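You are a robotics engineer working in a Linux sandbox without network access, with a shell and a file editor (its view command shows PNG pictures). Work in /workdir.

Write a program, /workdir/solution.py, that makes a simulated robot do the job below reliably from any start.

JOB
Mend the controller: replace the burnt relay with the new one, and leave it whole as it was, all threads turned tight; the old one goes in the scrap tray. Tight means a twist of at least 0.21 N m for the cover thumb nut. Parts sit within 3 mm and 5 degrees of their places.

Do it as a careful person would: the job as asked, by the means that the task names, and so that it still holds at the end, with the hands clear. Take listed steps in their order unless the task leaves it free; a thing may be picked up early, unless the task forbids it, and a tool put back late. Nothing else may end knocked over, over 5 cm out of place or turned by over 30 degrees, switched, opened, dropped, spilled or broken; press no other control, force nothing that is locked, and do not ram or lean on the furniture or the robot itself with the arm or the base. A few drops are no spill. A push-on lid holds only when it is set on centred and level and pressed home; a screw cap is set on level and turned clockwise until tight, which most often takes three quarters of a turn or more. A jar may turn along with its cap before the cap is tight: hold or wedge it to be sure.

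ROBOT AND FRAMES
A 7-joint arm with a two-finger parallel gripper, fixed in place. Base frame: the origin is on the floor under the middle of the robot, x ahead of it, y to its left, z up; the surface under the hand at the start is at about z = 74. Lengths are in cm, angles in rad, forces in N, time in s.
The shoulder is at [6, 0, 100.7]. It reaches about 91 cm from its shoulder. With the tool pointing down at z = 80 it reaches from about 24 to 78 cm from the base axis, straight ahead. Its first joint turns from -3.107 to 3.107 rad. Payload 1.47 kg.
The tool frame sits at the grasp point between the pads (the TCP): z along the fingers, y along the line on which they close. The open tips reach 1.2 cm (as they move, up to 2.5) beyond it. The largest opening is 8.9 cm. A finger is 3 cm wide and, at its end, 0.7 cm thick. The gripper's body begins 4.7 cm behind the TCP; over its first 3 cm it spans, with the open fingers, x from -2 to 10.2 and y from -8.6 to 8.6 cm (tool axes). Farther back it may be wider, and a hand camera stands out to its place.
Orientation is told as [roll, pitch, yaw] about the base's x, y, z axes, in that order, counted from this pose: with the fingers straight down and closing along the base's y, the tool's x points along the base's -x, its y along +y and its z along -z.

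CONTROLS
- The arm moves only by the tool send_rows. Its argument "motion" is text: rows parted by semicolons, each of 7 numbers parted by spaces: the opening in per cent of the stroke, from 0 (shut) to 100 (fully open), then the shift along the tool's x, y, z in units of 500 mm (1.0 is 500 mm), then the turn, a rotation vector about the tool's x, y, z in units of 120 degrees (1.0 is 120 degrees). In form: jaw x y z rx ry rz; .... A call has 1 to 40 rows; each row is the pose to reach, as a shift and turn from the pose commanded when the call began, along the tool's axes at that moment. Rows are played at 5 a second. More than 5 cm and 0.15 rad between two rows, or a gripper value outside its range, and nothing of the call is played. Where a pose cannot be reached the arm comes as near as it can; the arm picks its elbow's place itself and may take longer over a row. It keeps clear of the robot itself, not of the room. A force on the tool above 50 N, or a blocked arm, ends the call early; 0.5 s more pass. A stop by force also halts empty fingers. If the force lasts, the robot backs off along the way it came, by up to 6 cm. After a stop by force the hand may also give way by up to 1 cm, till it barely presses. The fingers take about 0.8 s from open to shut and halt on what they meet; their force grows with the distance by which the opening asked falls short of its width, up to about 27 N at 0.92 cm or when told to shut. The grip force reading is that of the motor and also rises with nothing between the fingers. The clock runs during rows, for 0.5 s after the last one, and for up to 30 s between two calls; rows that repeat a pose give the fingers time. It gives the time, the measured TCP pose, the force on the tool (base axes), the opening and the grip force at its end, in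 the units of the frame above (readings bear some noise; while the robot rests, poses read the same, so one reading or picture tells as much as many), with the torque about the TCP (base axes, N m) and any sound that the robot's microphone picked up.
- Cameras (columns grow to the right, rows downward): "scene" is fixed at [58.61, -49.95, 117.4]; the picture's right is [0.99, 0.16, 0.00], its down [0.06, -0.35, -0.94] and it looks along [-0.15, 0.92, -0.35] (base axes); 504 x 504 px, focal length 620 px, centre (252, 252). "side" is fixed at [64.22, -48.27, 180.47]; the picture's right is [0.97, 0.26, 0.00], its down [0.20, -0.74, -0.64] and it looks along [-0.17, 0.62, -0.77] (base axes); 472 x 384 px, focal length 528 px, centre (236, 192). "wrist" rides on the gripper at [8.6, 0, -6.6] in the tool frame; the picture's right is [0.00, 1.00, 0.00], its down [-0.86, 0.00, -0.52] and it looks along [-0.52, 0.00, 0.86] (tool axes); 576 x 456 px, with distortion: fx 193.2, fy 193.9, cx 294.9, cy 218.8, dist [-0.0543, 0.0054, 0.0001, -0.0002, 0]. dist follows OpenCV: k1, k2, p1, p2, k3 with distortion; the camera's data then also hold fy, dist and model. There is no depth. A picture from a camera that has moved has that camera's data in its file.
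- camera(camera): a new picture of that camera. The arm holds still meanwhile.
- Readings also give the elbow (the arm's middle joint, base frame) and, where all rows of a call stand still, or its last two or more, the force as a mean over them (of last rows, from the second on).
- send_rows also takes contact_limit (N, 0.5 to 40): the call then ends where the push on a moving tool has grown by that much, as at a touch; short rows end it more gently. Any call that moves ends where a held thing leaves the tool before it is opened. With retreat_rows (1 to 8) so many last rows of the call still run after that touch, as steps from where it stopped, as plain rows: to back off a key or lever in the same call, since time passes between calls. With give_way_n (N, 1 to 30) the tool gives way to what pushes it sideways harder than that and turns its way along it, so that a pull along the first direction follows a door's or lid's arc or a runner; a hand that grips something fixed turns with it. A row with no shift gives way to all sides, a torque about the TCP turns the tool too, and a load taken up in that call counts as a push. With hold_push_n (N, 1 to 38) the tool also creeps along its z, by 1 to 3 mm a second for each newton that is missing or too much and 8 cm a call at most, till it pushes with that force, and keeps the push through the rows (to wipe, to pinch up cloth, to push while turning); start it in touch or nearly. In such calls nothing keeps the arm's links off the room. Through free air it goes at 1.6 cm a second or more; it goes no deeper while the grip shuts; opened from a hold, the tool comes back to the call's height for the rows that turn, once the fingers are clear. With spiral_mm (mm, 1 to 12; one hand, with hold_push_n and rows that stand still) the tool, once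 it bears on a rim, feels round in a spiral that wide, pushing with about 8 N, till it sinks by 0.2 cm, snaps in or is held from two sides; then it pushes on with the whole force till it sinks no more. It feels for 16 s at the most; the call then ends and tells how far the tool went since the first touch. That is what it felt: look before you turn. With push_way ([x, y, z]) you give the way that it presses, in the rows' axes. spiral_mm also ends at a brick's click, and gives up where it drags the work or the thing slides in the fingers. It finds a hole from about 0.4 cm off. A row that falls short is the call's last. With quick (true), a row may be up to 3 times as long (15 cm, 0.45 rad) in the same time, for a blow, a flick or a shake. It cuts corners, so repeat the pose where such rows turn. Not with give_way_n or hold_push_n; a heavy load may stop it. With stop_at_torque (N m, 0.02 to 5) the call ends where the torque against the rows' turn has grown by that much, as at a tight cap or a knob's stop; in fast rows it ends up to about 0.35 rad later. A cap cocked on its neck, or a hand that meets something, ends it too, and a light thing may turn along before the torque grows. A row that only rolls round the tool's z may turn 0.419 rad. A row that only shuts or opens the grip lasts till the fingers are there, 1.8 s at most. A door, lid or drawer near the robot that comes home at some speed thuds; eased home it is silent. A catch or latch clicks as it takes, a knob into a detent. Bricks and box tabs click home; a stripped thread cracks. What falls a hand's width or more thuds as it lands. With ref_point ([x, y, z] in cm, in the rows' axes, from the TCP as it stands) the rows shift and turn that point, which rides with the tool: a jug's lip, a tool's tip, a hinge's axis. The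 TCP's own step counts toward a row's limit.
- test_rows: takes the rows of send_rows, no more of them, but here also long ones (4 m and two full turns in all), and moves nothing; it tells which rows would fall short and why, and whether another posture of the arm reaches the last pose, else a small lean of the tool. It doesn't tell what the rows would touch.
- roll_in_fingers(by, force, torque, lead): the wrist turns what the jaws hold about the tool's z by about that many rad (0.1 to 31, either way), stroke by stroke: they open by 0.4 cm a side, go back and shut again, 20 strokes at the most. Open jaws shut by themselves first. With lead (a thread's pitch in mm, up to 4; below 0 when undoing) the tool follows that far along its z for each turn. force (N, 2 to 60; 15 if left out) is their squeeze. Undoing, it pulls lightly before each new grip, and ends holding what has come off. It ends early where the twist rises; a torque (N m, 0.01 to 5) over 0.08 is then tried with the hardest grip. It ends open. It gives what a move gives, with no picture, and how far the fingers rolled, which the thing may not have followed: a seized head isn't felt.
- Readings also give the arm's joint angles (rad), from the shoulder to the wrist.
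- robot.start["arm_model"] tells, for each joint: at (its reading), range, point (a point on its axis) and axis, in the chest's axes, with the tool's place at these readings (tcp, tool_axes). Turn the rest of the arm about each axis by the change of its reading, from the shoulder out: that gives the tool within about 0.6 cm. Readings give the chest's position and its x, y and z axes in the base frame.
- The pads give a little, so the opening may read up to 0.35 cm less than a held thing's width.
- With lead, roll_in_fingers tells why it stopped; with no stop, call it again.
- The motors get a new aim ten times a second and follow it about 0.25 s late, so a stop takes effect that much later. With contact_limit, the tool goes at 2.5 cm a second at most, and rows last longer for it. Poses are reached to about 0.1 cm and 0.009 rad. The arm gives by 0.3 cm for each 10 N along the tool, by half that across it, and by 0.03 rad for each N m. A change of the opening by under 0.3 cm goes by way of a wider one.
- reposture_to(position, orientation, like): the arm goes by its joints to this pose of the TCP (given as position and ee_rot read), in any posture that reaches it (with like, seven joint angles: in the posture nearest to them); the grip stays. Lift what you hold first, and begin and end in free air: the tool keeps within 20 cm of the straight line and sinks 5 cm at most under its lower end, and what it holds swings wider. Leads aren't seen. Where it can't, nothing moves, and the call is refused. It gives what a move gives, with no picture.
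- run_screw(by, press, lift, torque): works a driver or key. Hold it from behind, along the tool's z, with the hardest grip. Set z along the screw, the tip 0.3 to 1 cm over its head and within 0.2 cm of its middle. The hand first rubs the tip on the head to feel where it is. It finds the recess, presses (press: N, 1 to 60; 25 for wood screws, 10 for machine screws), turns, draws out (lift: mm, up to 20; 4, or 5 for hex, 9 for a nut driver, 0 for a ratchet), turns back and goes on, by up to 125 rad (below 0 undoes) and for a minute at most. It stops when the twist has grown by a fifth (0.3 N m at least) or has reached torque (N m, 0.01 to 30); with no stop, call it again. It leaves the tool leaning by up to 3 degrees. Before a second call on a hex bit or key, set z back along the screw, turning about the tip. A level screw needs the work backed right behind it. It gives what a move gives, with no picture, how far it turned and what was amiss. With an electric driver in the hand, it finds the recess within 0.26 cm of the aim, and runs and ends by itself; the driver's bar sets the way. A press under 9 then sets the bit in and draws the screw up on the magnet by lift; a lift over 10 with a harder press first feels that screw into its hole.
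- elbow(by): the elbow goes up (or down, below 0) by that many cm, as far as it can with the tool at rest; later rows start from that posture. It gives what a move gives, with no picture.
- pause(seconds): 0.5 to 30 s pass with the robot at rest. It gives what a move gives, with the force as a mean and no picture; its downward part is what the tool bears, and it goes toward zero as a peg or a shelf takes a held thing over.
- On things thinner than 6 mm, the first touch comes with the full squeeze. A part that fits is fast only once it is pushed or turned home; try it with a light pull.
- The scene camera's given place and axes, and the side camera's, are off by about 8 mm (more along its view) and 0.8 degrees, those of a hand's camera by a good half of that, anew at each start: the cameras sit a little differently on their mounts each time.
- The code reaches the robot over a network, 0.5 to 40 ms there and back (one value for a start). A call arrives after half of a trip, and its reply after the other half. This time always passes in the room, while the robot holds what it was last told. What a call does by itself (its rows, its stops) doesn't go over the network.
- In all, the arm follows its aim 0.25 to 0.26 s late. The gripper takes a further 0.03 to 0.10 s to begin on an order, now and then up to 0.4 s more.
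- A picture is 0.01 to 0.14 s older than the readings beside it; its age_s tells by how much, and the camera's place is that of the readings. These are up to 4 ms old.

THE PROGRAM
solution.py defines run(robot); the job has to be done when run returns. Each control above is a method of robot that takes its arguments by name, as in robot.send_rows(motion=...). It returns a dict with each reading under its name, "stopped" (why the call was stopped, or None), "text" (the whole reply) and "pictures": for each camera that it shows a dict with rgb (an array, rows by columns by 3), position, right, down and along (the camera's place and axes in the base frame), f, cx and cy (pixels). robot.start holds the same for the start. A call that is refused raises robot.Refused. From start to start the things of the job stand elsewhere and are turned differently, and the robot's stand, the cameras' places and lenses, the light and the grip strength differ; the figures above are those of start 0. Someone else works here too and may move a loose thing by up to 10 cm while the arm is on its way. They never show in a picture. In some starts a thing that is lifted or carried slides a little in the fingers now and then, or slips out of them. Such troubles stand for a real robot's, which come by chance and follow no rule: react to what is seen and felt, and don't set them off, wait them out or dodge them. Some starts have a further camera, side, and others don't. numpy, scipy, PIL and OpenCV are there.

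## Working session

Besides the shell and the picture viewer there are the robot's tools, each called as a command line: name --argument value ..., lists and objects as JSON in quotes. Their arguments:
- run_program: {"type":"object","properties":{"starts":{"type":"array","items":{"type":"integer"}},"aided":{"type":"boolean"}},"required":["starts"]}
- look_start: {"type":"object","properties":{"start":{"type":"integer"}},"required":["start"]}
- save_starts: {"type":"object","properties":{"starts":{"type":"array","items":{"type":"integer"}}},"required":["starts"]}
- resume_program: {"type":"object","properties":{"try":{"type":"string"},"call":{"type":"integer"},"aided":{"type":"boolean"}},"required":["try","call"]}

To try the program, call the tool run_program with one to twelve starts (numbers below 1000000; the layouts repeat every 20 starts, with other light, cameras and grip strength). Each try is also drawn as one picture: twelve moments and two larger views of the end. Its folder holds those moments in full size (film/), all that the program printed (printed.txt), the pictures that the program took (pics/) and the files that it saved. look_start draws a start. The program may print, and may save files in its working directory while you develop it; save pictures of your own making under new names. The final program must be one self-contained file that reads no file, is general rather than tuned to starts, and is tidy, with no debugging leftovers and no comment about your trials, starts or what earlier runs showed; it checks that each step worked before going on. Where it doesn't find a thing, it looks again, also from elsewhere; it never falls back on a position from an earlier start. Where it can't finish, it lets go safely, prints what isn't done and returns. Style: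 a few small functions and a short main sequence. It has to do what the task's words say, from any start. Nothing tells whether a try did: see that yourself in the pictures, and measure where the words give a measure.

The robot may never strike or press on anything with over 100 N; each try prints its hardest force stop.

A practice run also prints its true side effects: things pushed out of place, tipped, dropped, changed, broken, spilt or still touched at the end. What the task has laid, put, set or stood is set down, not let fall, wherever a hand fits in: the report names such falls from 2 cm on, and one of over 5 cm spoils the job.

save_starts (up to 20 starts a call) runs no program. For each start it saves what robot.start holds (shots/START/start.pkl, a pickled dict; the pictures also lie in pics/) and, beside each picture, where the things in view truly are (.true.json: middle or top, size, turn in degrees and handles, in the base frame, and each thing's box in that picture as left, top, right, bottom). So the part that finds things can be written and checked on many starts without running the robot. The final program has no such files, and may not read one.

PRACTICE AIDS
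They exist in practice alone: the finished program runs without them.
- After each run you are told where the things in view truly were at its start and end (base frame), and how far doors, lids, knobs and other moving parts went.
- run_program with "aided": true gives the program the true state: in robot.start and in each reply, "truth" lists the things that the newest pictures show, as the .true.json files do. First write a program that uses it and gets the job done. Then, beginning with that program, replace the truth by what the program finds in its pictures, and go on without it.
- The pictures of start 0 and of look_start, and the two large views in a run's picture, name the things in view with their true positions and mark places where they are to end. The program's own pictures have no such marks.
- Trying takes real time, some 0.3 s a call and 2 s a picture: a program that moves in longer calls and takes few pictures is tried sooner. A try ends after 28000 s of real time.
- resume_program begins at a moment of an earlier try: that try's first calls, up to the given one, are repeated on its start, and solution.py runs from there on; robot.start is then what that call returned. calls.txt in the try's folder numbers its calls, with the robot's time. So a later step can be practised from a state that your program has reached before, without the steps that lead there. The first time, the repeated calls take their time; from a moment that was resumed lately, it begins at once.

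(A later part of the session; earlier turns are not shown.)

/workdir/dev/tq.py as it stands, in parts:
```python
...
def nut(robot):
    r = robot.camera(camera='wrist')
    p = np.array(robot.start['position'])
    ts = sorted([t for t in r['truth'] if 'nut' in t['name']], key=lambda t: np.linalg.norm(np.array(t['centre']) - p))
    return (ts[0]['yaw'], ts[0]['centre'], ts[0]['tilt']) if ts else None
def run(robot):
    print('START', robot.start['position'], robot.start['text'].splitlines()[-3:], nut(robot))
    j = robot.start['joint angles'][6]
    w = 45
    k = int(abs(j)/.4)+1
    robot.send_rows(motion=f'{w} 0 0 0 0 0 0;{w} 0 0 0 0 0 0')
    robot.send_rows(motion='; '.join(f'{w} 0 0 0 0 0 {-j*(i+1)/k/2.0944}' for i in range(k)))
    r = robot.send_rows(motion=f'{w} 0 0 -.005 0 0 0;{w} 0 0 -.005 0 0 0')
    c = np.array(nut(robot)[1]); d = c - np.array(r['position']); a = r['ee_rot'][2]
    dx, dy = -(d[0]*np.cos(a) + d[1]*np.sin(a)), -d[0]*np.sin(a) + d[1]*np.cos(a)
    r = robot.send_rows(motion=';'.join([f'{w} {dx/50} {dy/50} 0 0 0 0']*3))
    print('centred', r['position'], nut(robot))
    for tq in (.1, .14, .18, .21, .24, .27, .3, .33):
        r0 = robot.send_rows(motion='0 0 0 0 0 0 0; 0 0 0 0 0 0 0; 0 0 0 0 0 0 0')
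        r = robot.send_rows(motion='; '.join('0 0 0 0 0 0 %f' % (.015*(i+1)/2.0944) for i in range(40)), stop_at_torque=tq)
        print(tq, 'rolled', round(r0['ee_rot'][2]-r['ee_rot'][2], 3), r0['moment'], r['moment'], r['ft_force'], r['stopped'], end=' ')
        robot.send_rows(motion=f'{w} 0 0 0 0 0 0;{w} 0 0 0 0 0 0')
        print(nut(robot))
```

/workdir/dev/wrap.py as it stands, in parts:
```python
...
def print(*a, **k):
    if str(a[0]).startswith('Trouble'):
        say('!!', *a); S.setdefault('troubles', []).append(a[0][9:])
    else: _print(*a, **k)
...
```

resume_program --try "032_start113" --call 613 --aided true

```text
start 113: the program ran to its end; ended at 1022 s after 39 calls; force stops 0; side effects: none; picture: runs/037_start113/film.png
truly, at the start (base frame, cm): controller cover middle [44.3, 31.8, 82.7], turned -45.0 degrees; relay middle [42.7, 13.0, 76.5], turned -113.0 degrees; cover thumb nut middle [36.6, 39.5, 82.4], turned -45.0 degrees; cover thumb nut middle [51.9, 24.2, 82.4], turned -45.0 degrees; scrap tray top [62.6, 18.7, 74.4], turned -107.0 degrees; kiln controller middle [44.3, 31.8, 78.2], turned -45.0 degrees; leaflet middle [57.9, 55.6, 87.3], turned -54.0 degrees
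truly, at the end (base frame, cm): controller cover middle [44.3, 31.8, 82.7], turned -46.0 degrees; cover thumb nut middle [26.7, 29.8, 74.7], turned 16.0 degrees; cover thumb nut middle [51.9, 24.2, 82.4], turned -42.0 degrees; burnt relay middle [62.5, 18.7, 76.9], turned -17.0 degrees; scrap tray top [62.6, 18.7, 74.4], turned -107.0 degrees; kiln controller middle [44.3, 31.8, 78.2], turned -45.0 degrees; scrap tray middle [62.6, 18.7, 75.5], turned -107.0 degrees; spares holder middle [54.9, 9.2, 75.1], turned -45.0 degrees; leaflet middle [57.9, 55.6, 87.3], turned -54.0 degrees
START [51.85, 24.14, 84.22] ['fingers rolled: 0.646', 'strokes: 2', 'stopped: the twist at the wrist rose to the torque asked for'] (-33.0, [51.9, 24.2, 82.4], 0)
centred [51.87, 24.14, 84.44] (-33.0, [51.9, 24.2, 82.4], 0)
0.1 rolled 0.01 [-0.05, -0.01, 0.0] [-0.09, -0.05, -0.09] [-1.9, 1.0, -0.3] stopped in row 3: the torque grew by the amount asked; the commanded pose is now the measured one (-34.0, [51.9, 24.2, 82.4], 0)
0.14 rolled 0.396 [-0.1, -0.04, -0.04] [-0.08, -0.1, -0.04] [1.4, 0.5, -0.4] stopped in row 28: the torque grew by the amount asked; the commanded pose is now the measured one (-40.0, [51.9, 24.2, 82.4], 0)
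0.18 rolled 0.006 [-0.02, 0.11, 0.04] [-0.19, 0.08, -0.1] [0.7, 0.5, -0.1] stopped in row 2: the torque grew by the amount asked; the commanded pose is now the measured one (-40.0, [51.9, 24.2, 82.4], 0)
0.21 rolled 0.005 [-0.14, -0.01, 0.05] [0.13, -0.04, -0.1] [0.7, 0.1, 0.3] stopped in row 3: the torque grew by the amount asked; the commanded pose is now the measured one (-40.0, [51.9, 24.2, 82.4], 0)
0.24 rolled 0.011 [0.16, -0.06, -0.1] [0.05, -0.06, -0.21] [-1.2, 0.6, 0.6] stopped in row 3: the torque grew by the amount asked; the commanded pose is now the measured one (-41.0, [51.9, 24.2, 82.4], 0)
0.27 rolled 0.005 [-0.09, 0.11, 0.12] [0.02, 0.07, -0.13] [0.1, 0.5, 0.6] stopped in row 2: the torque grew by the amount asked; the commanded pose is now the measured one (-41.0, [51.9, 24.2, 82.4], 0)
0.3 rolled 0.009 [0.1, 0.0, 0.19] [0.11, 0.07, -0.27] [1.2, 0.5, 0.0] stopped in row 3: the torque grew by the amount asked; the commanded pose is now the measured one (-41.0, [51.9, 24.2, 82.4], 0)
0.33 rolled 0.012 [0.17, 0.09, 0.06] [0.11, 0.08, -0.15] [0.7, 0.0, -0.2] stopped in row 3: the torque grew by the amount asked; the commanded pose is now the measured one (-42.0, [51.9, 24.2, 82.4], 0)
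```

```bash
cd /workdir; python - <<'E'
s=open('dev/tq.py').read()
i=s.index("    for tq in")
s=s[:i]+'''    for tq in (.1, .1, .12, .15, .18, .21, .21, .24, .27, .3, .3, .33, .36, .4, .45, .5, .6, .7):
        r = robot.roll_in_fingers(by=6 if tq < .11 else 2, lead=1, torque=tq)
        print(tq, r['position'], r['text'].splitlines()[-3:], nut(robot))
'''
open('dev/tq2.py','w').write(s)
E
cp dev/tq2.py solution.py
```

```text
(no output)
```

resume_program --try "032_start113" --call 611 --aided true

```text
start 113: the program ran to its end; ended at 1219 s after 43 calls; force stops 0; side effects: none; picture: runs/038_start113/film.png
truly, at the start (base frame, cm): controller cover middle [44.3, 31.8, 82.7], turned -45.0 degrees; relay middle [42.7, 13.0, 76.5], turned -113.0 degrees; cover thumb nut middle [36.6, 39.5, 82.4], turned -45.0 degrees; cover thumb nut middle [51.9, 24.2, 82.4], turned -45.0 degrees; scrap tray top [62.6, 18.7, 74.4], turned -107.0 degrees; kiln controller middle [44.3, 31.8, 78.2], turned -45.0 degrees; leaflet middle [57.9, 55.6, 87.3], turned -54.0 degrees
truly, at the end (base frame, cm): controller cover middle [44.2, 31.7, 82.7], turned -46.0 degrees; cover thumb nut middle [26.7, 29.8, 74.7], turned 16.0 degrees; cover thumb nut middle [51.8, 24.1, 82.4], turned -50.0 degrees; burnt relay middle [62.5, 18.7, 76.9], turned -17.0 degrees; scrap tray top [62.6, 18.7, 74.4], turned -107.0 degrees; kiln controller middle [44.2, 31.8, 78.2], turned -45.0 degrees; scrap tray middle [62.6, 18.7, 75.5], turned -107.0 degrees; spares holder middle [54.9, 9.2, 75.1], turned -45.0 degrees; leaflet middle [57.9, 55.6, 87.3], turned -54.0 degrees
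ose to the torque asked for'] (-19.0, [51.9, 24.2, 82.4], 0)
0.15 [51.89, 24.19, 84.38] ['fingers rolled: 0.017', 'strokes: 2', 'stopped: the twist at the wrist rose to the torque asked for'] (-29.0, [51.9, 24.2, 82.4], 0)
0.18 [51.87, 24.19, 84.39] ['fingers rolled: 0.017', 'strokes: 2', 'stopped: the twist at the wrist rose to the torque asked for'] (-30.0, [51.9, 24.2, 82.4], 0)
0.21 [51.84, 24.18, 84.4] ['fingers rolled: 0.035', 'strokes: 2', 'stopped: the twist at the wrist rose to the torque asked for'] (-35.0, [51.9, 24.2, 82.4], 0)
0.21 [51.82, 24.18, 84.41] ['fingers rolled: 0.017', 'strokes: 2', 'stopped: the twist at the wrist rose to the torque asked for'] (-35.0, [51.9, 24.2, 82.4], 0)
0.24 [51.8, 24.18, 84.42] ['fingers rolled: 0.017', 'strokes: 2', 'stopped: the twist at the wrist rose to the torque asked for'] (-36.0, [51.9, 24.2, 82.4], 0)
0.27 [51.8, 24.19, 84.43] ['fingers rolled: 0.017', 'strokes: 2', 'stopped: the twist at the wrist rose to the torque asked for'] (-37.0, [51.9, 24.2, 82.4], 0)
0.3 [51.82, 24.19, 84.43] ['fingers rolled: 0.017', 'strokes: 2', 'stopped: the twist at the wrist rose to the torque asked for'] (-40.0, [51.9, 24.2, 82.4], 0)
0.3 [51.83, 24.18, 84.45] ['fingers rolled: 0.017', 'strokes: 2', 'stopped: the twist at the wrist rose to the torque asked for'] (-43.0, [51.9, 24.2, 82.4], 0)
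0.33 [51.83, 24.18, 84.45] ['fingers rolled: 0.017', 'strokes: 2', 'stopped: the twist at the wrist rose to the torque asked for'] (-44.0, [51.9, 24.2, 82.4], 0)
0.36 [51.89, 24.01, 84.47] ['chest axes: [[1.0, 0.0, 0.0], [0.0, 1.0, 0.0], [0.0, 0.0, 1.0]]', 'fingers rolled: 2.007', 'strokes: 2'] (-46.0, [51.9, 24.2, 82.4], 0)
0.4 [51.85, 24.15, 84.41] ['chest axes: [[1.0, 0.0, 0.0], [0.0, 1.0, 0.0], [0.0, 0.0, 1.0]]', 'fingers rolled: 2.007', 'strokes: 4'] (-48.0, [51.9, 24.1, 82.4], 0)
0.45 [51.99, 24.13, 84.52] ['chest axes: [[1.0, 0.0, 0.0], [0.0, 1.0, 0.0], [0.0, 0.0, 1.0]]', 'fingers rolled: 2.007', 'strokes: 2'] (-49.0, [51.8, 24.1, 82.4], 0)
0.5 [51.89, 24.08, 84.57] ['chest axes: [[1.0, 0.0, 0.0], [0.0, 1.0, 0.0], [0.0, 0.0, 1.0]]', 'fingers rolled: 2.007', 'strokes: 2'] (-49.0, [51.8, 24.1, 82.4], 0)
0.6 [51.95, 24.12, 84.56] ['chest axes: [[1.0, 0.0, 0.0], [0.0, 1.0, 0.0], [0.0, 0.0, 1.0]]', 'fingers rolled: 2.007', 'strokes: 2'] (-50.0, [51.8, 24.1, 82.4], 0)
0.7 [51.87, 24.11, 84.55] ['chest axes: [[1.0, 0.0, 0.0], [0.0, 1.0, 0.0], [0.0, 0.0, 1.0]]', 'fingers rolled: 2.007', 'strokes: 3'] (-50.0, [51.8, 24.1, 82.4], 0)
```

```bash
cd /workdir; head -8 runs/038_start113/printed.txt | cut -c1-260; ls runs | head -400 | tr '\n' ' ' | cut -c1-3000; grep -l "roll_in_fingers" runs/*/solution.py | xargs grep -ln "for tq\|for torque in (.2\|for t in" | head
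```

```text
START [51.94, 24.24, 84.21] ['chest position: [-0.0, -0.01, 100.7]', 'chest axes: [[1.0, 0.0, 0.0], [0.0, 1.0, 0.0], [0.0, 0.0, 1.0]]', 'stopped in row 6: the torque grew by the amount asked; the commanded pose is now the measured one'] (2.0, [51.9, 24.2, 82.5
centred [51.94, 24.21, 84.41] (2.0, [51.9, 24.2, 82.5], 0)
0.1 [51.91, 24.2, 84.32] ['chest axes: [[1.0, 0.0, 0.0], [0.0, 1.0, 0.0], [0.0, 0.0, 1.0]]', 'fingers rolled: 6.004', 'strokes: 3'] (18.0, [51.9, 24.2, 82.4], 0)
0.1 [51.91, 24.19, 84.37] ['fingers rolled: 0.593', 'strokes: 3', 'stopped: the twist at the wrist rose to the torque asked for'] (-18.0, [51.9, 24.2, 82.4], 0)
0.12 [51.91, 24.19, 84.37] ['fingers rolled: 0.035', 'strokes: 2', 'stopped: the twist at the wrist rose to the torque asked for'] (-19.0, [51.9, 24.2, 82.4], 0)
0.15 [51.89, 24.19, 84.38] ['fingers rolled: 0.017', 'strokes: 2', 'stopped: the twist at the wrist rose to the torque asked for'] (-29.0, [51.9, 24.2, 82.4], 0)
0.18 [51.87, 24.19, 84.39] ['fingers rolled: 0.017', 'strokes: 2', 'stopped: the twist at the wrist rose to the torque asked for'] (-30.0, [51.9, 24.2, 82.4], 0)
0.21 [51.84, 24.18, 84.4] ['fingers rolled: 0.035', 'strokes: 2', 'stopped: the twist at the wrist rose to the torque asked for'] (-35.0, [51.9, 24.2, 82.4], 0)
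002_start0 003_start0 004_start0 005_start0 006_start0 007_start1 007_start11 007_start18 007_start6 008_start1 008_start11 008_start18 008_start6 009_start0 009_start11 009_start13 009_start16 009_start18 009_start2 009_start3 009_start4 009_start5 009_start7 009_start8 009_start9 010_start16 010_start9 011_start16 011_start9 012_start1 012_start11 012_start18 013_start0 013_start13 013_start16 013_start18 013_start2 013_start3 013_start4 013_start5 013_start6 013_start7 013_start8 013_start9 014_start10 014_start12 014_start18 014_start8 015_start1 015_start10 015_start12 015_start14 015_start15 015_start16 015_start17 015_start18 015_start19 015_start5 015_start6 015_start8 016_start0 016_start11 016_start13 016_start14 016_start15 016_start17 016_start2 016_start3 016_start4 016_start5 016_start7 016_start9 017_start0 017_start1 017_start16 017_start17 017_start18 017_start19 017_start2 017_start3 017_start4 017_start5 017_start6 017_start7 018_start0 019_start20 019_start21 019_start22 019_start23 019_start24 019_start25 019_start26 019_start27 019_start28 019_start36 019_start38 019_start39 020_start20 020_start38 021_start29 021_start30 021_start31 021_start32 021_start33 021_start34 021_start35 021_start37 021_start40 021_start41 021_start42 021_start43 022_start44 022_start45 022_start46 022_start47 022_start48 022_start49 022_start50 022_start51 022_start52 022_start53 022_start54 022_start55 023_start60 023_start61 023_start62 023_start63 023_start64 023_start65 023_start66 023_start67 023_start68 023_start69 023_start70 023_start78 024_start71 024_start72 024_start73 024_start74 024_start75 024_start76 024_start77 024_start79 024_start80 024_start81 024_start82 024_start98 025_start71 025_start73 025_start75 025_start79 026_start83 026_start84 026_start85 026_start86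 026_start87 026_start88 026_start89 026_start90 026_start91 026_start92 026_start93 026_start94 027_start100 027_start101 027_start102 027_start103 027_start104 027_start105 027_start106 027_start107 027_start108 027_start109 027_start110 027_start111 028_start107 029_start107 030_start200 030_start201 030_start202 030_start203 030_start204 030_start205 030_start206 030_start207 030_start208 030_start209 030_start210 030_start211 031_start200 031_start210 031_start212 031_start213 031_start214 031_start215 031_start216 031_start217 031_start218 031_start219 031_start220 031_start221 032_start112 032_start113 032_start114 032_start115 032_start116 032_start117 032_start118 032_start119 032_start120 032_start121 032_start122 032_start123 033_start113 034_start113 035_start113 036_start113 037_start113 038_start113 
runs/003_start0/solution.py
runs/004_start0/solution.py
runs/005_start0/solution.py
runs/007_start1/solution.py
runs/007_start11/solution.py
runs/007_start18/solution.py
runs/007_start6/solution.py
runs/008_start1/solution.py
runs/008_start11/solution.py
runs/008_start18/solution.pyxargs: grep: terminated by signal 13
```

```bash
cd /workdir; cat dev/wrap.py | head -120; cat dev/mk.sh; grep -h -B1 "roll_in" runs/031_start2*/printed.txt | cut -c1-220 | head -80
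```

```text
# ================================================================ DEV WRAPPER
import pickle, time, traceback, sys
np.set_printoptions(precision=2, suppress=True, linewidth=200)
_print = print
def print(*a, **k):
    if str(a[0]).startswith('Trouble'):
        say('!!', *a); S.setdefault('troubles', []).append(a[0][9:])
    else: _print(*a, **k)
TRACE = open('trace.txt', 'w'); LOG = []; S = dict(truth={}, t=0, bench=None)
NAMES = {'cover': 'controller cover', 'keeper bar': 'keeper bar', 'new relay': 'relay', 'burnt relay': 'burnt relay', 'scrap tray': 'scrap tray',
         'wooden holder': 'holder', 'right thumb nut': 'cover thumb nut', 'left thumb nut': 'cover thumb nut'}
HALF = {'holder': 1.1, 'controller cover': 1.35, 'keeper bar': .4, 'relay': 2.5, 'burnt relay': 2.5, 'scrap tray': .4, 'cover thumb nut': .7}
SKIP = ('mean force','t','position','ee_rot','ft_force','moment','gripper_width','finger_force','joint angles','elbow','chest position','chest axes',"joints allow a turn about the tool's z of")
def say(*a): print(f"{S['t']:7.1f}", *a, file=TRACE, flush=True)
def loc(T): return numbers(inv(S['bench'].case) @ T) if S['bench'] else numbers(T)
def versus(part, T):
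    name = NAMES.get(part.name); ts = [t for t in S['truth'] if t['name'] == name]
    if T is None or not ts: return 'none' if T is None else 'no truth'
    c = moved(T, [0, 0, HALF[name]]) - [0, 0, S['bench'].case[2, 3] - 74]
    t = min(ts, key=lambda t: norm(c - t.get('centre', t.get('top'))))
    e = S['bench'].case[:3, :3].T @ (c - t.get('centre', t.get('top')))
    return f"ERR {e} yaw {(np.degrees(np.arctan2(T[1, 0], T[0, 0])) - t['yaw'] + 90) % 180 - 90:.1f} tilt {np.degrees(np.arccos(np.clip(T[2, 2], -1, 1))):.0f}/{t.get('tilt')}"
def inject(r, kw):
    b = S['bench']
    if S.get('drop') is None or not b.arm.holding: return
    rows = kw['motion'].split('; '); p = np.array([[0, 0, 0]] + [[float(x) * 50 for x in row.split()[1:4]] for row in rows])
    gone = norm(np.diff(p, axis=0), axis=1).cumsum()
    if gone[-1] <= S['drop']:
        S['drop'] -= gone[-1]; return
    k = int(np.argmax(gone > S['drop'])); S['drop'] = None; w = (b.arm.holding + 1.2) / .089
    say('!! INJECTED DROP', b.part.name, loc(b.arm.tool @ pose(*p[k + 1]))[:3])
    r.send_rows(**dict(kw, motion='; '.join(rows[:k] + [f'{w} ' + row.split(' ', 1)[1] for row in rows[k:]])))
    r.send_rows(motion=f'{w} 0 0 -.04 0 0 0; {w} 0 0 -.08 0 0 0')
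    return r.send_rows(motion='0 0 0 0 0 0 0; 0 0 0 0 0 0 0')
def redrop(bench, part):
    arm, rng = bench.arm, S['rng']
    if part is RELAY: bench.measure_case()
    if part is BURNT and bench.slot is None:
        bench.slot = 0; bench.where[BURNT] = bench.at(0, 0, RELAY_Z); bench.fitted.add(BURNT)
    bench.take(part) if part in RELAYS else take_squarely(bench, part)
    say('!! TAKEN', part.name)
    home = {COVER: bench.at(z=RIM), BAR: bench.at(z=BAR_Z), NUTS[1]: bench.at(STUD_X, 0, LID), NUTS[-1]: bench.at(-STUD_X, 0, LID)}.get(part, bench.at(z=RELAY_Z + 2.5 * (bench.held[2, 2] > -.9)))
    away = bench.where[TRAY] if part is BURNT else bench.free_place(part)
    def hover(place):
        ts = resting(part, DOWN @ bench.held, place)
        return bench.choose([(T @ inv(bench.held), arm.width, 0) for T in ts], part)[0]
    ends = [home, away] if rng.random() < .65 else [away, home]
    goal = hover(ends[0]); bench.travel(goal); arm.move(pose(z=2.8) @ goal, .6, contact_limit=4)
    S['drop'] = rng.uniform(0, 24) + (ends[0] is away) * (15 if part in LONG else 8)
    try:
        for k in range(1, 9): bench.travel(hover(ends[k % 2]))
    except Retry as e:
        S['drop'] = None
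        if 'slipped' not in str(e): raise
        recover(bench)
def aimed(bench):
    arm, rng = bench.arm, S['rng']
    bench.measure_case(); bench.take(RELAY); say('!! TAKEN', RELAY.name)
    k = rng.random()
    u, v = (rng.uniform(-1, 2), rng.uniform(3.5, 5.3)) if k < .5 else (rng.uniform(-9, -3), rng.uniform(4, 5.3)) if k < .75 else (rng.uniform(-3, 9), rng.uniform(-5, -3))
    ts = resting(RELAY, DOWN @ bench.held, bench.at(u, v, 7))
    bench.travel(bench.choose([(T @ inv(bench.held), arm.width, rng.random()) for T in ts], RELAY)[0])
    say('!! INJECTED DROP', RELAY.name, np.array([u, v, 10.]))
    arm.fingers(arm.width + 1.2); arm.rise(4); arm.fingers(0); recover(bench)
def torque(bench, side):
    arm = bench.arm; bench.grasp(NUTS[side]); arm.regrip(0); out = []
    def yaw(d): return min((t for t in S['truth'] if t['name'] == 'cover thumb nut'), key=lambda t: norm(t['centre'] - arm.tool[:3, 3]))['yaw']
    for k in range(14):
        d = bench.robot.send_rows(motion=arm.motion([[0, 0, 0, 0, 0, .012]] * 3)); arm.note(d); bench.look()
        out.append((round(abs(d['moment'][2]), 2), round(yaw(d))))
        if out[-1][0] > .3: break
    _print('torque', side, out[0], out[-3:]); bench.let_go()
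def curve(bench, side):
    arm = bench.arm; bench.grasp(NUTS[side]); out = []
    def yaw():
        bench.look(); return min((t for t in S['truth'] if t['name'] == 'cover thumb nut'), key=lambda t: norm(t['centre'] - arm.tool[:3, 3]))['yaw']
    y0 = yaw(); arm.regrip(1); arm.roll(.8, PITCH, rate=.1); arm.roll(-.5, PITCH); out.append(('undone', wrap(np.radians(yaw() - y0))))
    for tq in (.1, .15, .2, .25, .3, .3, .3, .35, .4) if side > 0 else (.3, .3, .3, .4, .5):
        arm.note(bench.robot.roll_in_fingers(by=6, lead=1, torque=tq)); txt = arm.text.split('stopped:')[-1][:28] if 'asked for' not in arm.text else ''
        out.append((tq, round(np.degrees(wrap(np.radians(yaw() - y0))), 1), txt))
    _print('curve', side, ' '.join(f'{o[0]}:{o[1]:.1f}{"".join(o[2:])}' for o in out)); bench.let_go()
def to_holder(bench):
    H = bench.find(HOLDER); take_squarely(bench, RELAY)
    H = pose(*H[:3, 3], rz=heading(bench.case) + (heading(H) - heading(bench.case) + QUARTER / 2) % QUARTER - QUARTER / 2)
    target = bench.carry([H @ pose(z=.4, rz=t) for t in (0, np.pi)]); h = bench.lower(target); bench.release(target)
    del bench.where[RELAY], bench.where[HOLDER]; bench.look(); _print('in holder', round(h, 2), [(t['centre'], t['tilt']) for t in S['truth'] if t['name'] == 'relay'])
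    survey(bench); _print('survey', RELAY in bench.where, HOLDER in bench.where)
class Spy:
    def __init__(s, r): s.r, s.start, s.Refused = r, r.start, r.Refused
    def __getattr__(s, name):
        def call(**kw):
            if time.time() - S['t0'] > CAP: raise SystemExit('cap')
            d = inject(s.r, kw) if name == 'send_rows' else None
            d = d or getattr(s.r, name)(**kw)
            if 'truth' in d: S['truth'] = d['truth']
            who = [f.name for f in traceback.extract_stack()[:-1] if f.name not in ('call', 'wrapped', 'run', '<module>', 'attempt', 'play', '<genexpr>', 'picture', 'tried', '<lambda>')]
            who = who[who.index('_job') + 1:] if '_job' in who else who
            if name == 'camera':
                c = dict(d['pictures'][kw['camera']]); b = S['bench']
                c['png'] = cv2.imencode('.png', np.ascontiguousarray(c.pop('rgb')))[1]
                LOG.append(dict(c, tag='>'.join(who), cam=kw['camera'], p=b.arm.tool[:3, 3], R=b.arm.tool[:3, :3], w=b.arm.width, truth=S['truth'], t=S['t'],
                                case=b.case, calibration=b.calibration, held=b.held, part=b.part and b.part.name, slot=b.slot, where={p.name: T for p, T in b.where.items()}))
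                say('   PIC', len(LOG) - 1, '>'.join(who))
            elif name == 'test_rows':
                if 'every row is in reach' not in d['text']: say('   test_rows', d['text'][:150].replace('\n', ' '))
            else:
                S['t'] = d['t']; T = pose(*d['position'], *Rotation.from_euler('xyz', d['ee_rot']).as_rotvec())
                say('  ', '>'.join(who[1:]), name if name != 'send_rows' else '', {k: v for k, v in kw.items() if k != 'motion'} or '', loc(T), 'F', d['ft_force'], 'Mz', d['moment'][2], 'w', d['gripper_width'], 'q', np.array(d['joint angles'])[[2, 4, 5, 6]],
                    [l[:90] for l in d['text'].split('\n') if l.split(':')[0] not in SKIP] or '')
            return d
        return call
def hook(cls, name, after):
    f = getattr(cls, name)
    def wrapped(self, *a, **k):
        t0 = time.process_time()
        try: r = f(self, *a, **k)
        except Retry as e:
            say('!!', name, e); raise
#!/bin/bash
# usage: mk.sh CAP 'DROPS dict'
cd /workdir/dev; (cat main.py wrap.py; echo "CAP = ${1:-900}"; echo "DROPS = ${2:-dict()}") > ../solution.py; python -c "import ast;ast.parse(open('../solution.py').read())"
```

```bash
cd /workdir; for d in runs/02[1-7]* runs/03[0-2]*; do n=$(grep -c roll_in_fingers $d/calls.txt 2>/dev/null); [ "$n" != 2 ] && echo $d $n; done
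```

```text
runs/021_start29 0
runs/021_start30 0
runs/021_start31 0
runs/021_start32 0
runs/021_start33 0
runs/021_start34 0
runs/021_start35 0
runs/021_start37 0
runs/021_start40 0
runs/021_start41 0
runs/021_start42 0
runs/021_start43 0
runs/022_start45 0
runs/022_start49 0
runs/022_start52 0
runs/022_start54 0
runs/023_start60 0
runs/023_start61 0
runs/023_start62 0
runs/023_start63 0
runs/023_start64 0
runs/023_start65 0
runs/023_start66 0
runs/023_start67 0
runs/023_start68 0
runs/023_start69 0
runs/023_start70 0
runs/023_start78 0
runs/025_start71 14
runs/025_start73 14
runs/025_start75 14
runs/025_start79 14
runs/026_start83 0
runs/026_start84 0
runs/026_start85 0
runs/026_start86 0
runs/026_start87 0
runs/026_start88 0
runs/026_start89 0
runs/026_start90 0
runs/026_start91 0
runs/026_start92 0
runs/026_start93 0
runs/026_start94 0
runs/027_start107 0
runs/027_start108 3
runs/027_start111 3
runs/030_start200 0
runs/030_start201 0
runs/030_start202 0
runs/030_start203 0
runs/030_start204 0
runs/030_start205 0
runs/030_start206 0
runs/030_start207 0
runs/030_start208 0
runs/030_start209 0
runs/030_start210 0
runs/030_start211 0
runs/031_start200 0
runs/031_start210 0
runs/031_start212 0
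runs/031_start213 0
runs/031_start214 0
runs/031_start215 0
runs/031_start216 0
runs/031_start217 0
runs/031_start218 0
runs/031_start219 0
runs/031_start220 0
runs/031_start221 0
runs/032_start113 3
```

```bash
cd /workdir; sed -n 120,220p dev/wrap.py; cat runs/025*/printed.txt | cut -c1-400; grep -h "^torque" runs/024*/printed.txt | cut -c1-200; ls runs/024_start71 runs/022_start44
```

```text
            say('!!', name, e); raise
        say('*', name, after(self, r, *a), f'cpu {time.process_time() - t0:.1f}')
        return r
    setattr(cls, name, wrapped)
def case_err(b):
    ts = [t for t in S['truth'] if t['name'] == 'kiln controller']
    return ts and f"ERR {b.case[:3, 3] - ts[0]['centre'] + [0, 0, 4.2]} yaw {np.degrees(heading(b.case)) - ts[0]['yaw']:.2f}"
hook(Bench, 'spot', lambda b, r, part, *a: f"{part.name} {None if r is None else loc(r)} {versus(part, r)}")
hook(Bench, 'find', lambda b, r, part: f"{part.name} {loc(r)} {versus(part, r)}")
hook(Bench, 'measure_case', lambda b, r: case_err(b))
hook(Bench, 'has_slid', lambda b, r: f"{r} {b.part.name} held {numbers(inv(DOWN) @ b.held)} {versus(b.part, b.arm.tool @ b.held)}")
hook(Bench, 'confirm', lambda b, r, part, T: f"{r} {part.name} {loc(b.where[part])} {versus(part, b.where[part])}")
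hook(Bench, 'free_place', lambda b, r, part: f"{part.name} {loc(r)}")
hook(Bench, 'drag', lambda b, r, part, T: f'{r} {part.name} {b.middle(part, T)}')
hook(Bench, 'lower', lambda b, r, *a: round(r, 2))
hook(Bench, 'grasp', lambda b, r, part, *a: f"{part.name} held {numbers(inv(DOWN) @ b.held)}")
_init = Bench.__init__
def init(self, robot):
    _init(self, robot); S['bench'] = self
    if DROPS.get('resume'):
        import base64; st = pickle.loads(base64.b64decode(STATE)); parts = {p.name: p for p in (*PARKING, TRAY, HOLDER)}
        self.case, self.calibration, self.clutter, self.slot = st['case'], st['calibration'], st['clutter'], st['slot']
        self.where = {parts[k]: T for k, T in st['where'].items()}; self.where[RELAY] = self.at(); self.arm.opening = 3; self.let_go()
Bench.__init__ = init
_attempt, _run = attempt, run
def attempt(bench, step, *args):
    say('=====', step.__name__, [getattr(a, 'name', a) for a in args], case_err(bench))
    def _job(): return _attempt(bench, step, *args)
    ok = _job()
    say('=====', 'OK' if ok else 'FAILED')
    if not ok: print('FAILED', step.__name__, [getattr(a, 'name', a) for a in args], round(S['t']))
    return ok
def run(robot):
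    global DROPS
    if isinstance(DROPS, list): DROPS = DROPS[int(robot.start['pictures']['wrist']['rgb'].sum()) % len(DROPS)]; _print(DROPS)
    t0 = S['t0'] = time.time(); S['rng'] = np.random.default_rng(int(abs(sum(robot.start['position'])) * 1000 + (0 if DROPS.get('resume') else robot.start['pictures']['wrist']['rgb'].sum())))
    del STEPS[DROPS.get('last', 99):]
    for part, at in ((RELAY, 7), (BURNT, 6), (BAR, 6), (COVER, 5), (NUTS[1], 3)):
        if DROPS.get(part.name):
            STEPS[at:at] = [('drop', redrop, part)] * DROPS[part.name] + [('again', take_off, part)] * (part not in (RELAY, BURNT))
    STEPS[7:7] = [('aim', aimed)] * DROPS.get('aimed', 0)
    if DROPS.get('torque'): STEPS.append(('torque', torque, 1 if S['rng'].random() < .5 else -1))
    if DROPS.get('curve'): STEPS.extend([('c', curve, 1), ('c', curve, -1)])
    if DROPS.get('holder'): STEPS.insert(2, ('h', to_holder))
    del STEPS[:DROPS.get('resume', 0)]
    try: _run(Spy(robot))
    except SystemExit: print('CAP')
    finally:
        b = S['bench']; pickle.dump(LOG, open('log.pkl', 'wb')); np.save('clutter.npy', moved(inv(b.case), b.clutter) if b.clutter is not None else [])
        print('sim', S['t'], 'wall', round(time.time() - t0), 'pics', len(LOG), {k[:40]: S['troubles'].count(k) for k in dict.fromkeys(S.get('troubles', []))})
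curve 1 undone:1.5 0.1:15.0 0.15:13.0 0.2:-4.0 0.25:-9.0 0.3:-18.0 0.3:-19.0 0.3:-19.0 0.35:-21.0t: 177.1
position: [43.71, - 0.4:-23.0 it turns too hard, or the s
curve -1 undone:1.0 0.3:-19.0 0.3:-21.0 0.3:-21.0 0.4:-22.0t: 336.7
position: [43.8, 12 0.5:-22.0 it turns too hard, or the s
The controller is mended.
sim 371.7 wall 657 pics 29 {}
curve 1 undone:1.4 0.1:5.0 0.15:-2.0 0.2:-5.0 0.25:-11.0 0.3:-15.0 0.3:-19.0 0.3:-22.0 0.35:-23.0 0.4:-24.0
curve -1 undone:1.4 0.3:-20.0 0.3:-24.0 0.3:-25.0 0.4:-26.0 0.5:-26.0
The controller is mended.
sim 277.1 wall 498 pics 29 {}
curve 1 undone:1.2 0.1:16.0 0.15:12.0 0.2:10.0 0.25:-14.0 0.3:-18.0 0.3:-19.0 0.3:-22.0 0.35:-24.0 0.4:-27.0
curve -1 undone:1.2 0.3:-21.0 0.3:-23.0 0.3:-24.0 0.4:-25.0 0.5:-29.0t: 284.9
position: [26.05, 4
The controller is mended.
sim 291.0 wall 522 pics 29 {}
curve 1 undone:1.5 0.1:6.0 0.15:-1.0 0.2:-6.0 0.25:-14.0 0.3:-18.0 0.3:-20.0 0.3:-20.0 0.35:-21.0 0.4:-22.0t: 181.4
position: [55.36, 2
curve -1 undone:1.4 0.3:-21.0 0.3:-22.0 0.3:-22.0 0.4:-24.0t: 318.0
position: [40.15, 4 0.5:-25.0 it turns too hard, or the s
The controller is mended.
sim 362.5 wall 644 pics 29 {}
torque -1 (0.25, 14) [(0.09, 14), (0.09, 14), (0.11, 14)]
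torque -1 (0.22, -18) [(0.22, -18), (0.31, -18)]
torque -1 (0.04, 31) [(0.15, 30), (0.03, 30), (0.11, 30)]
torque 1 (0.23, -94) [(0.15, -95), (0.16, -95), (0.02, -95)]
torque 1 (0.11, 10) [(0.21, 8), (0.04, 8), (0.12, 8)]
torque 1 (0.16, 99) [(0.06, 99), (0.17, 99), (0.18, 99)]
torque 1 (0.27, 68) [(0.06, 68), (0.09, 68), (0.07, 68)]
torque -1 (0.06, -180) [(0.07, -180), (0.05, -180), (0.1, -180)]
torque 1 (0.16, 117) [(0.3, 117), (0.26, 117), (0.33, 117)]
torque 1 (0.19, -11) [(0.22, -11), (0.29, -12), (0.35, -12)]
torque -1 (0.25, 3) [(0.22, 2), (0.19, 2), (0.21, 2)]
torque -1 (0.14, -115) [(0.02, -115), (0.16, -115), (0.13, -115)]
runs/022_start44:
calls.txt
clutter.npy
film.png
printed.txt
solution.py
trace.txt

runs/024_start71:
calls.txt
clutter.npy
film.png
log.pkl
printed.txt
solution.py
trace.txt
```

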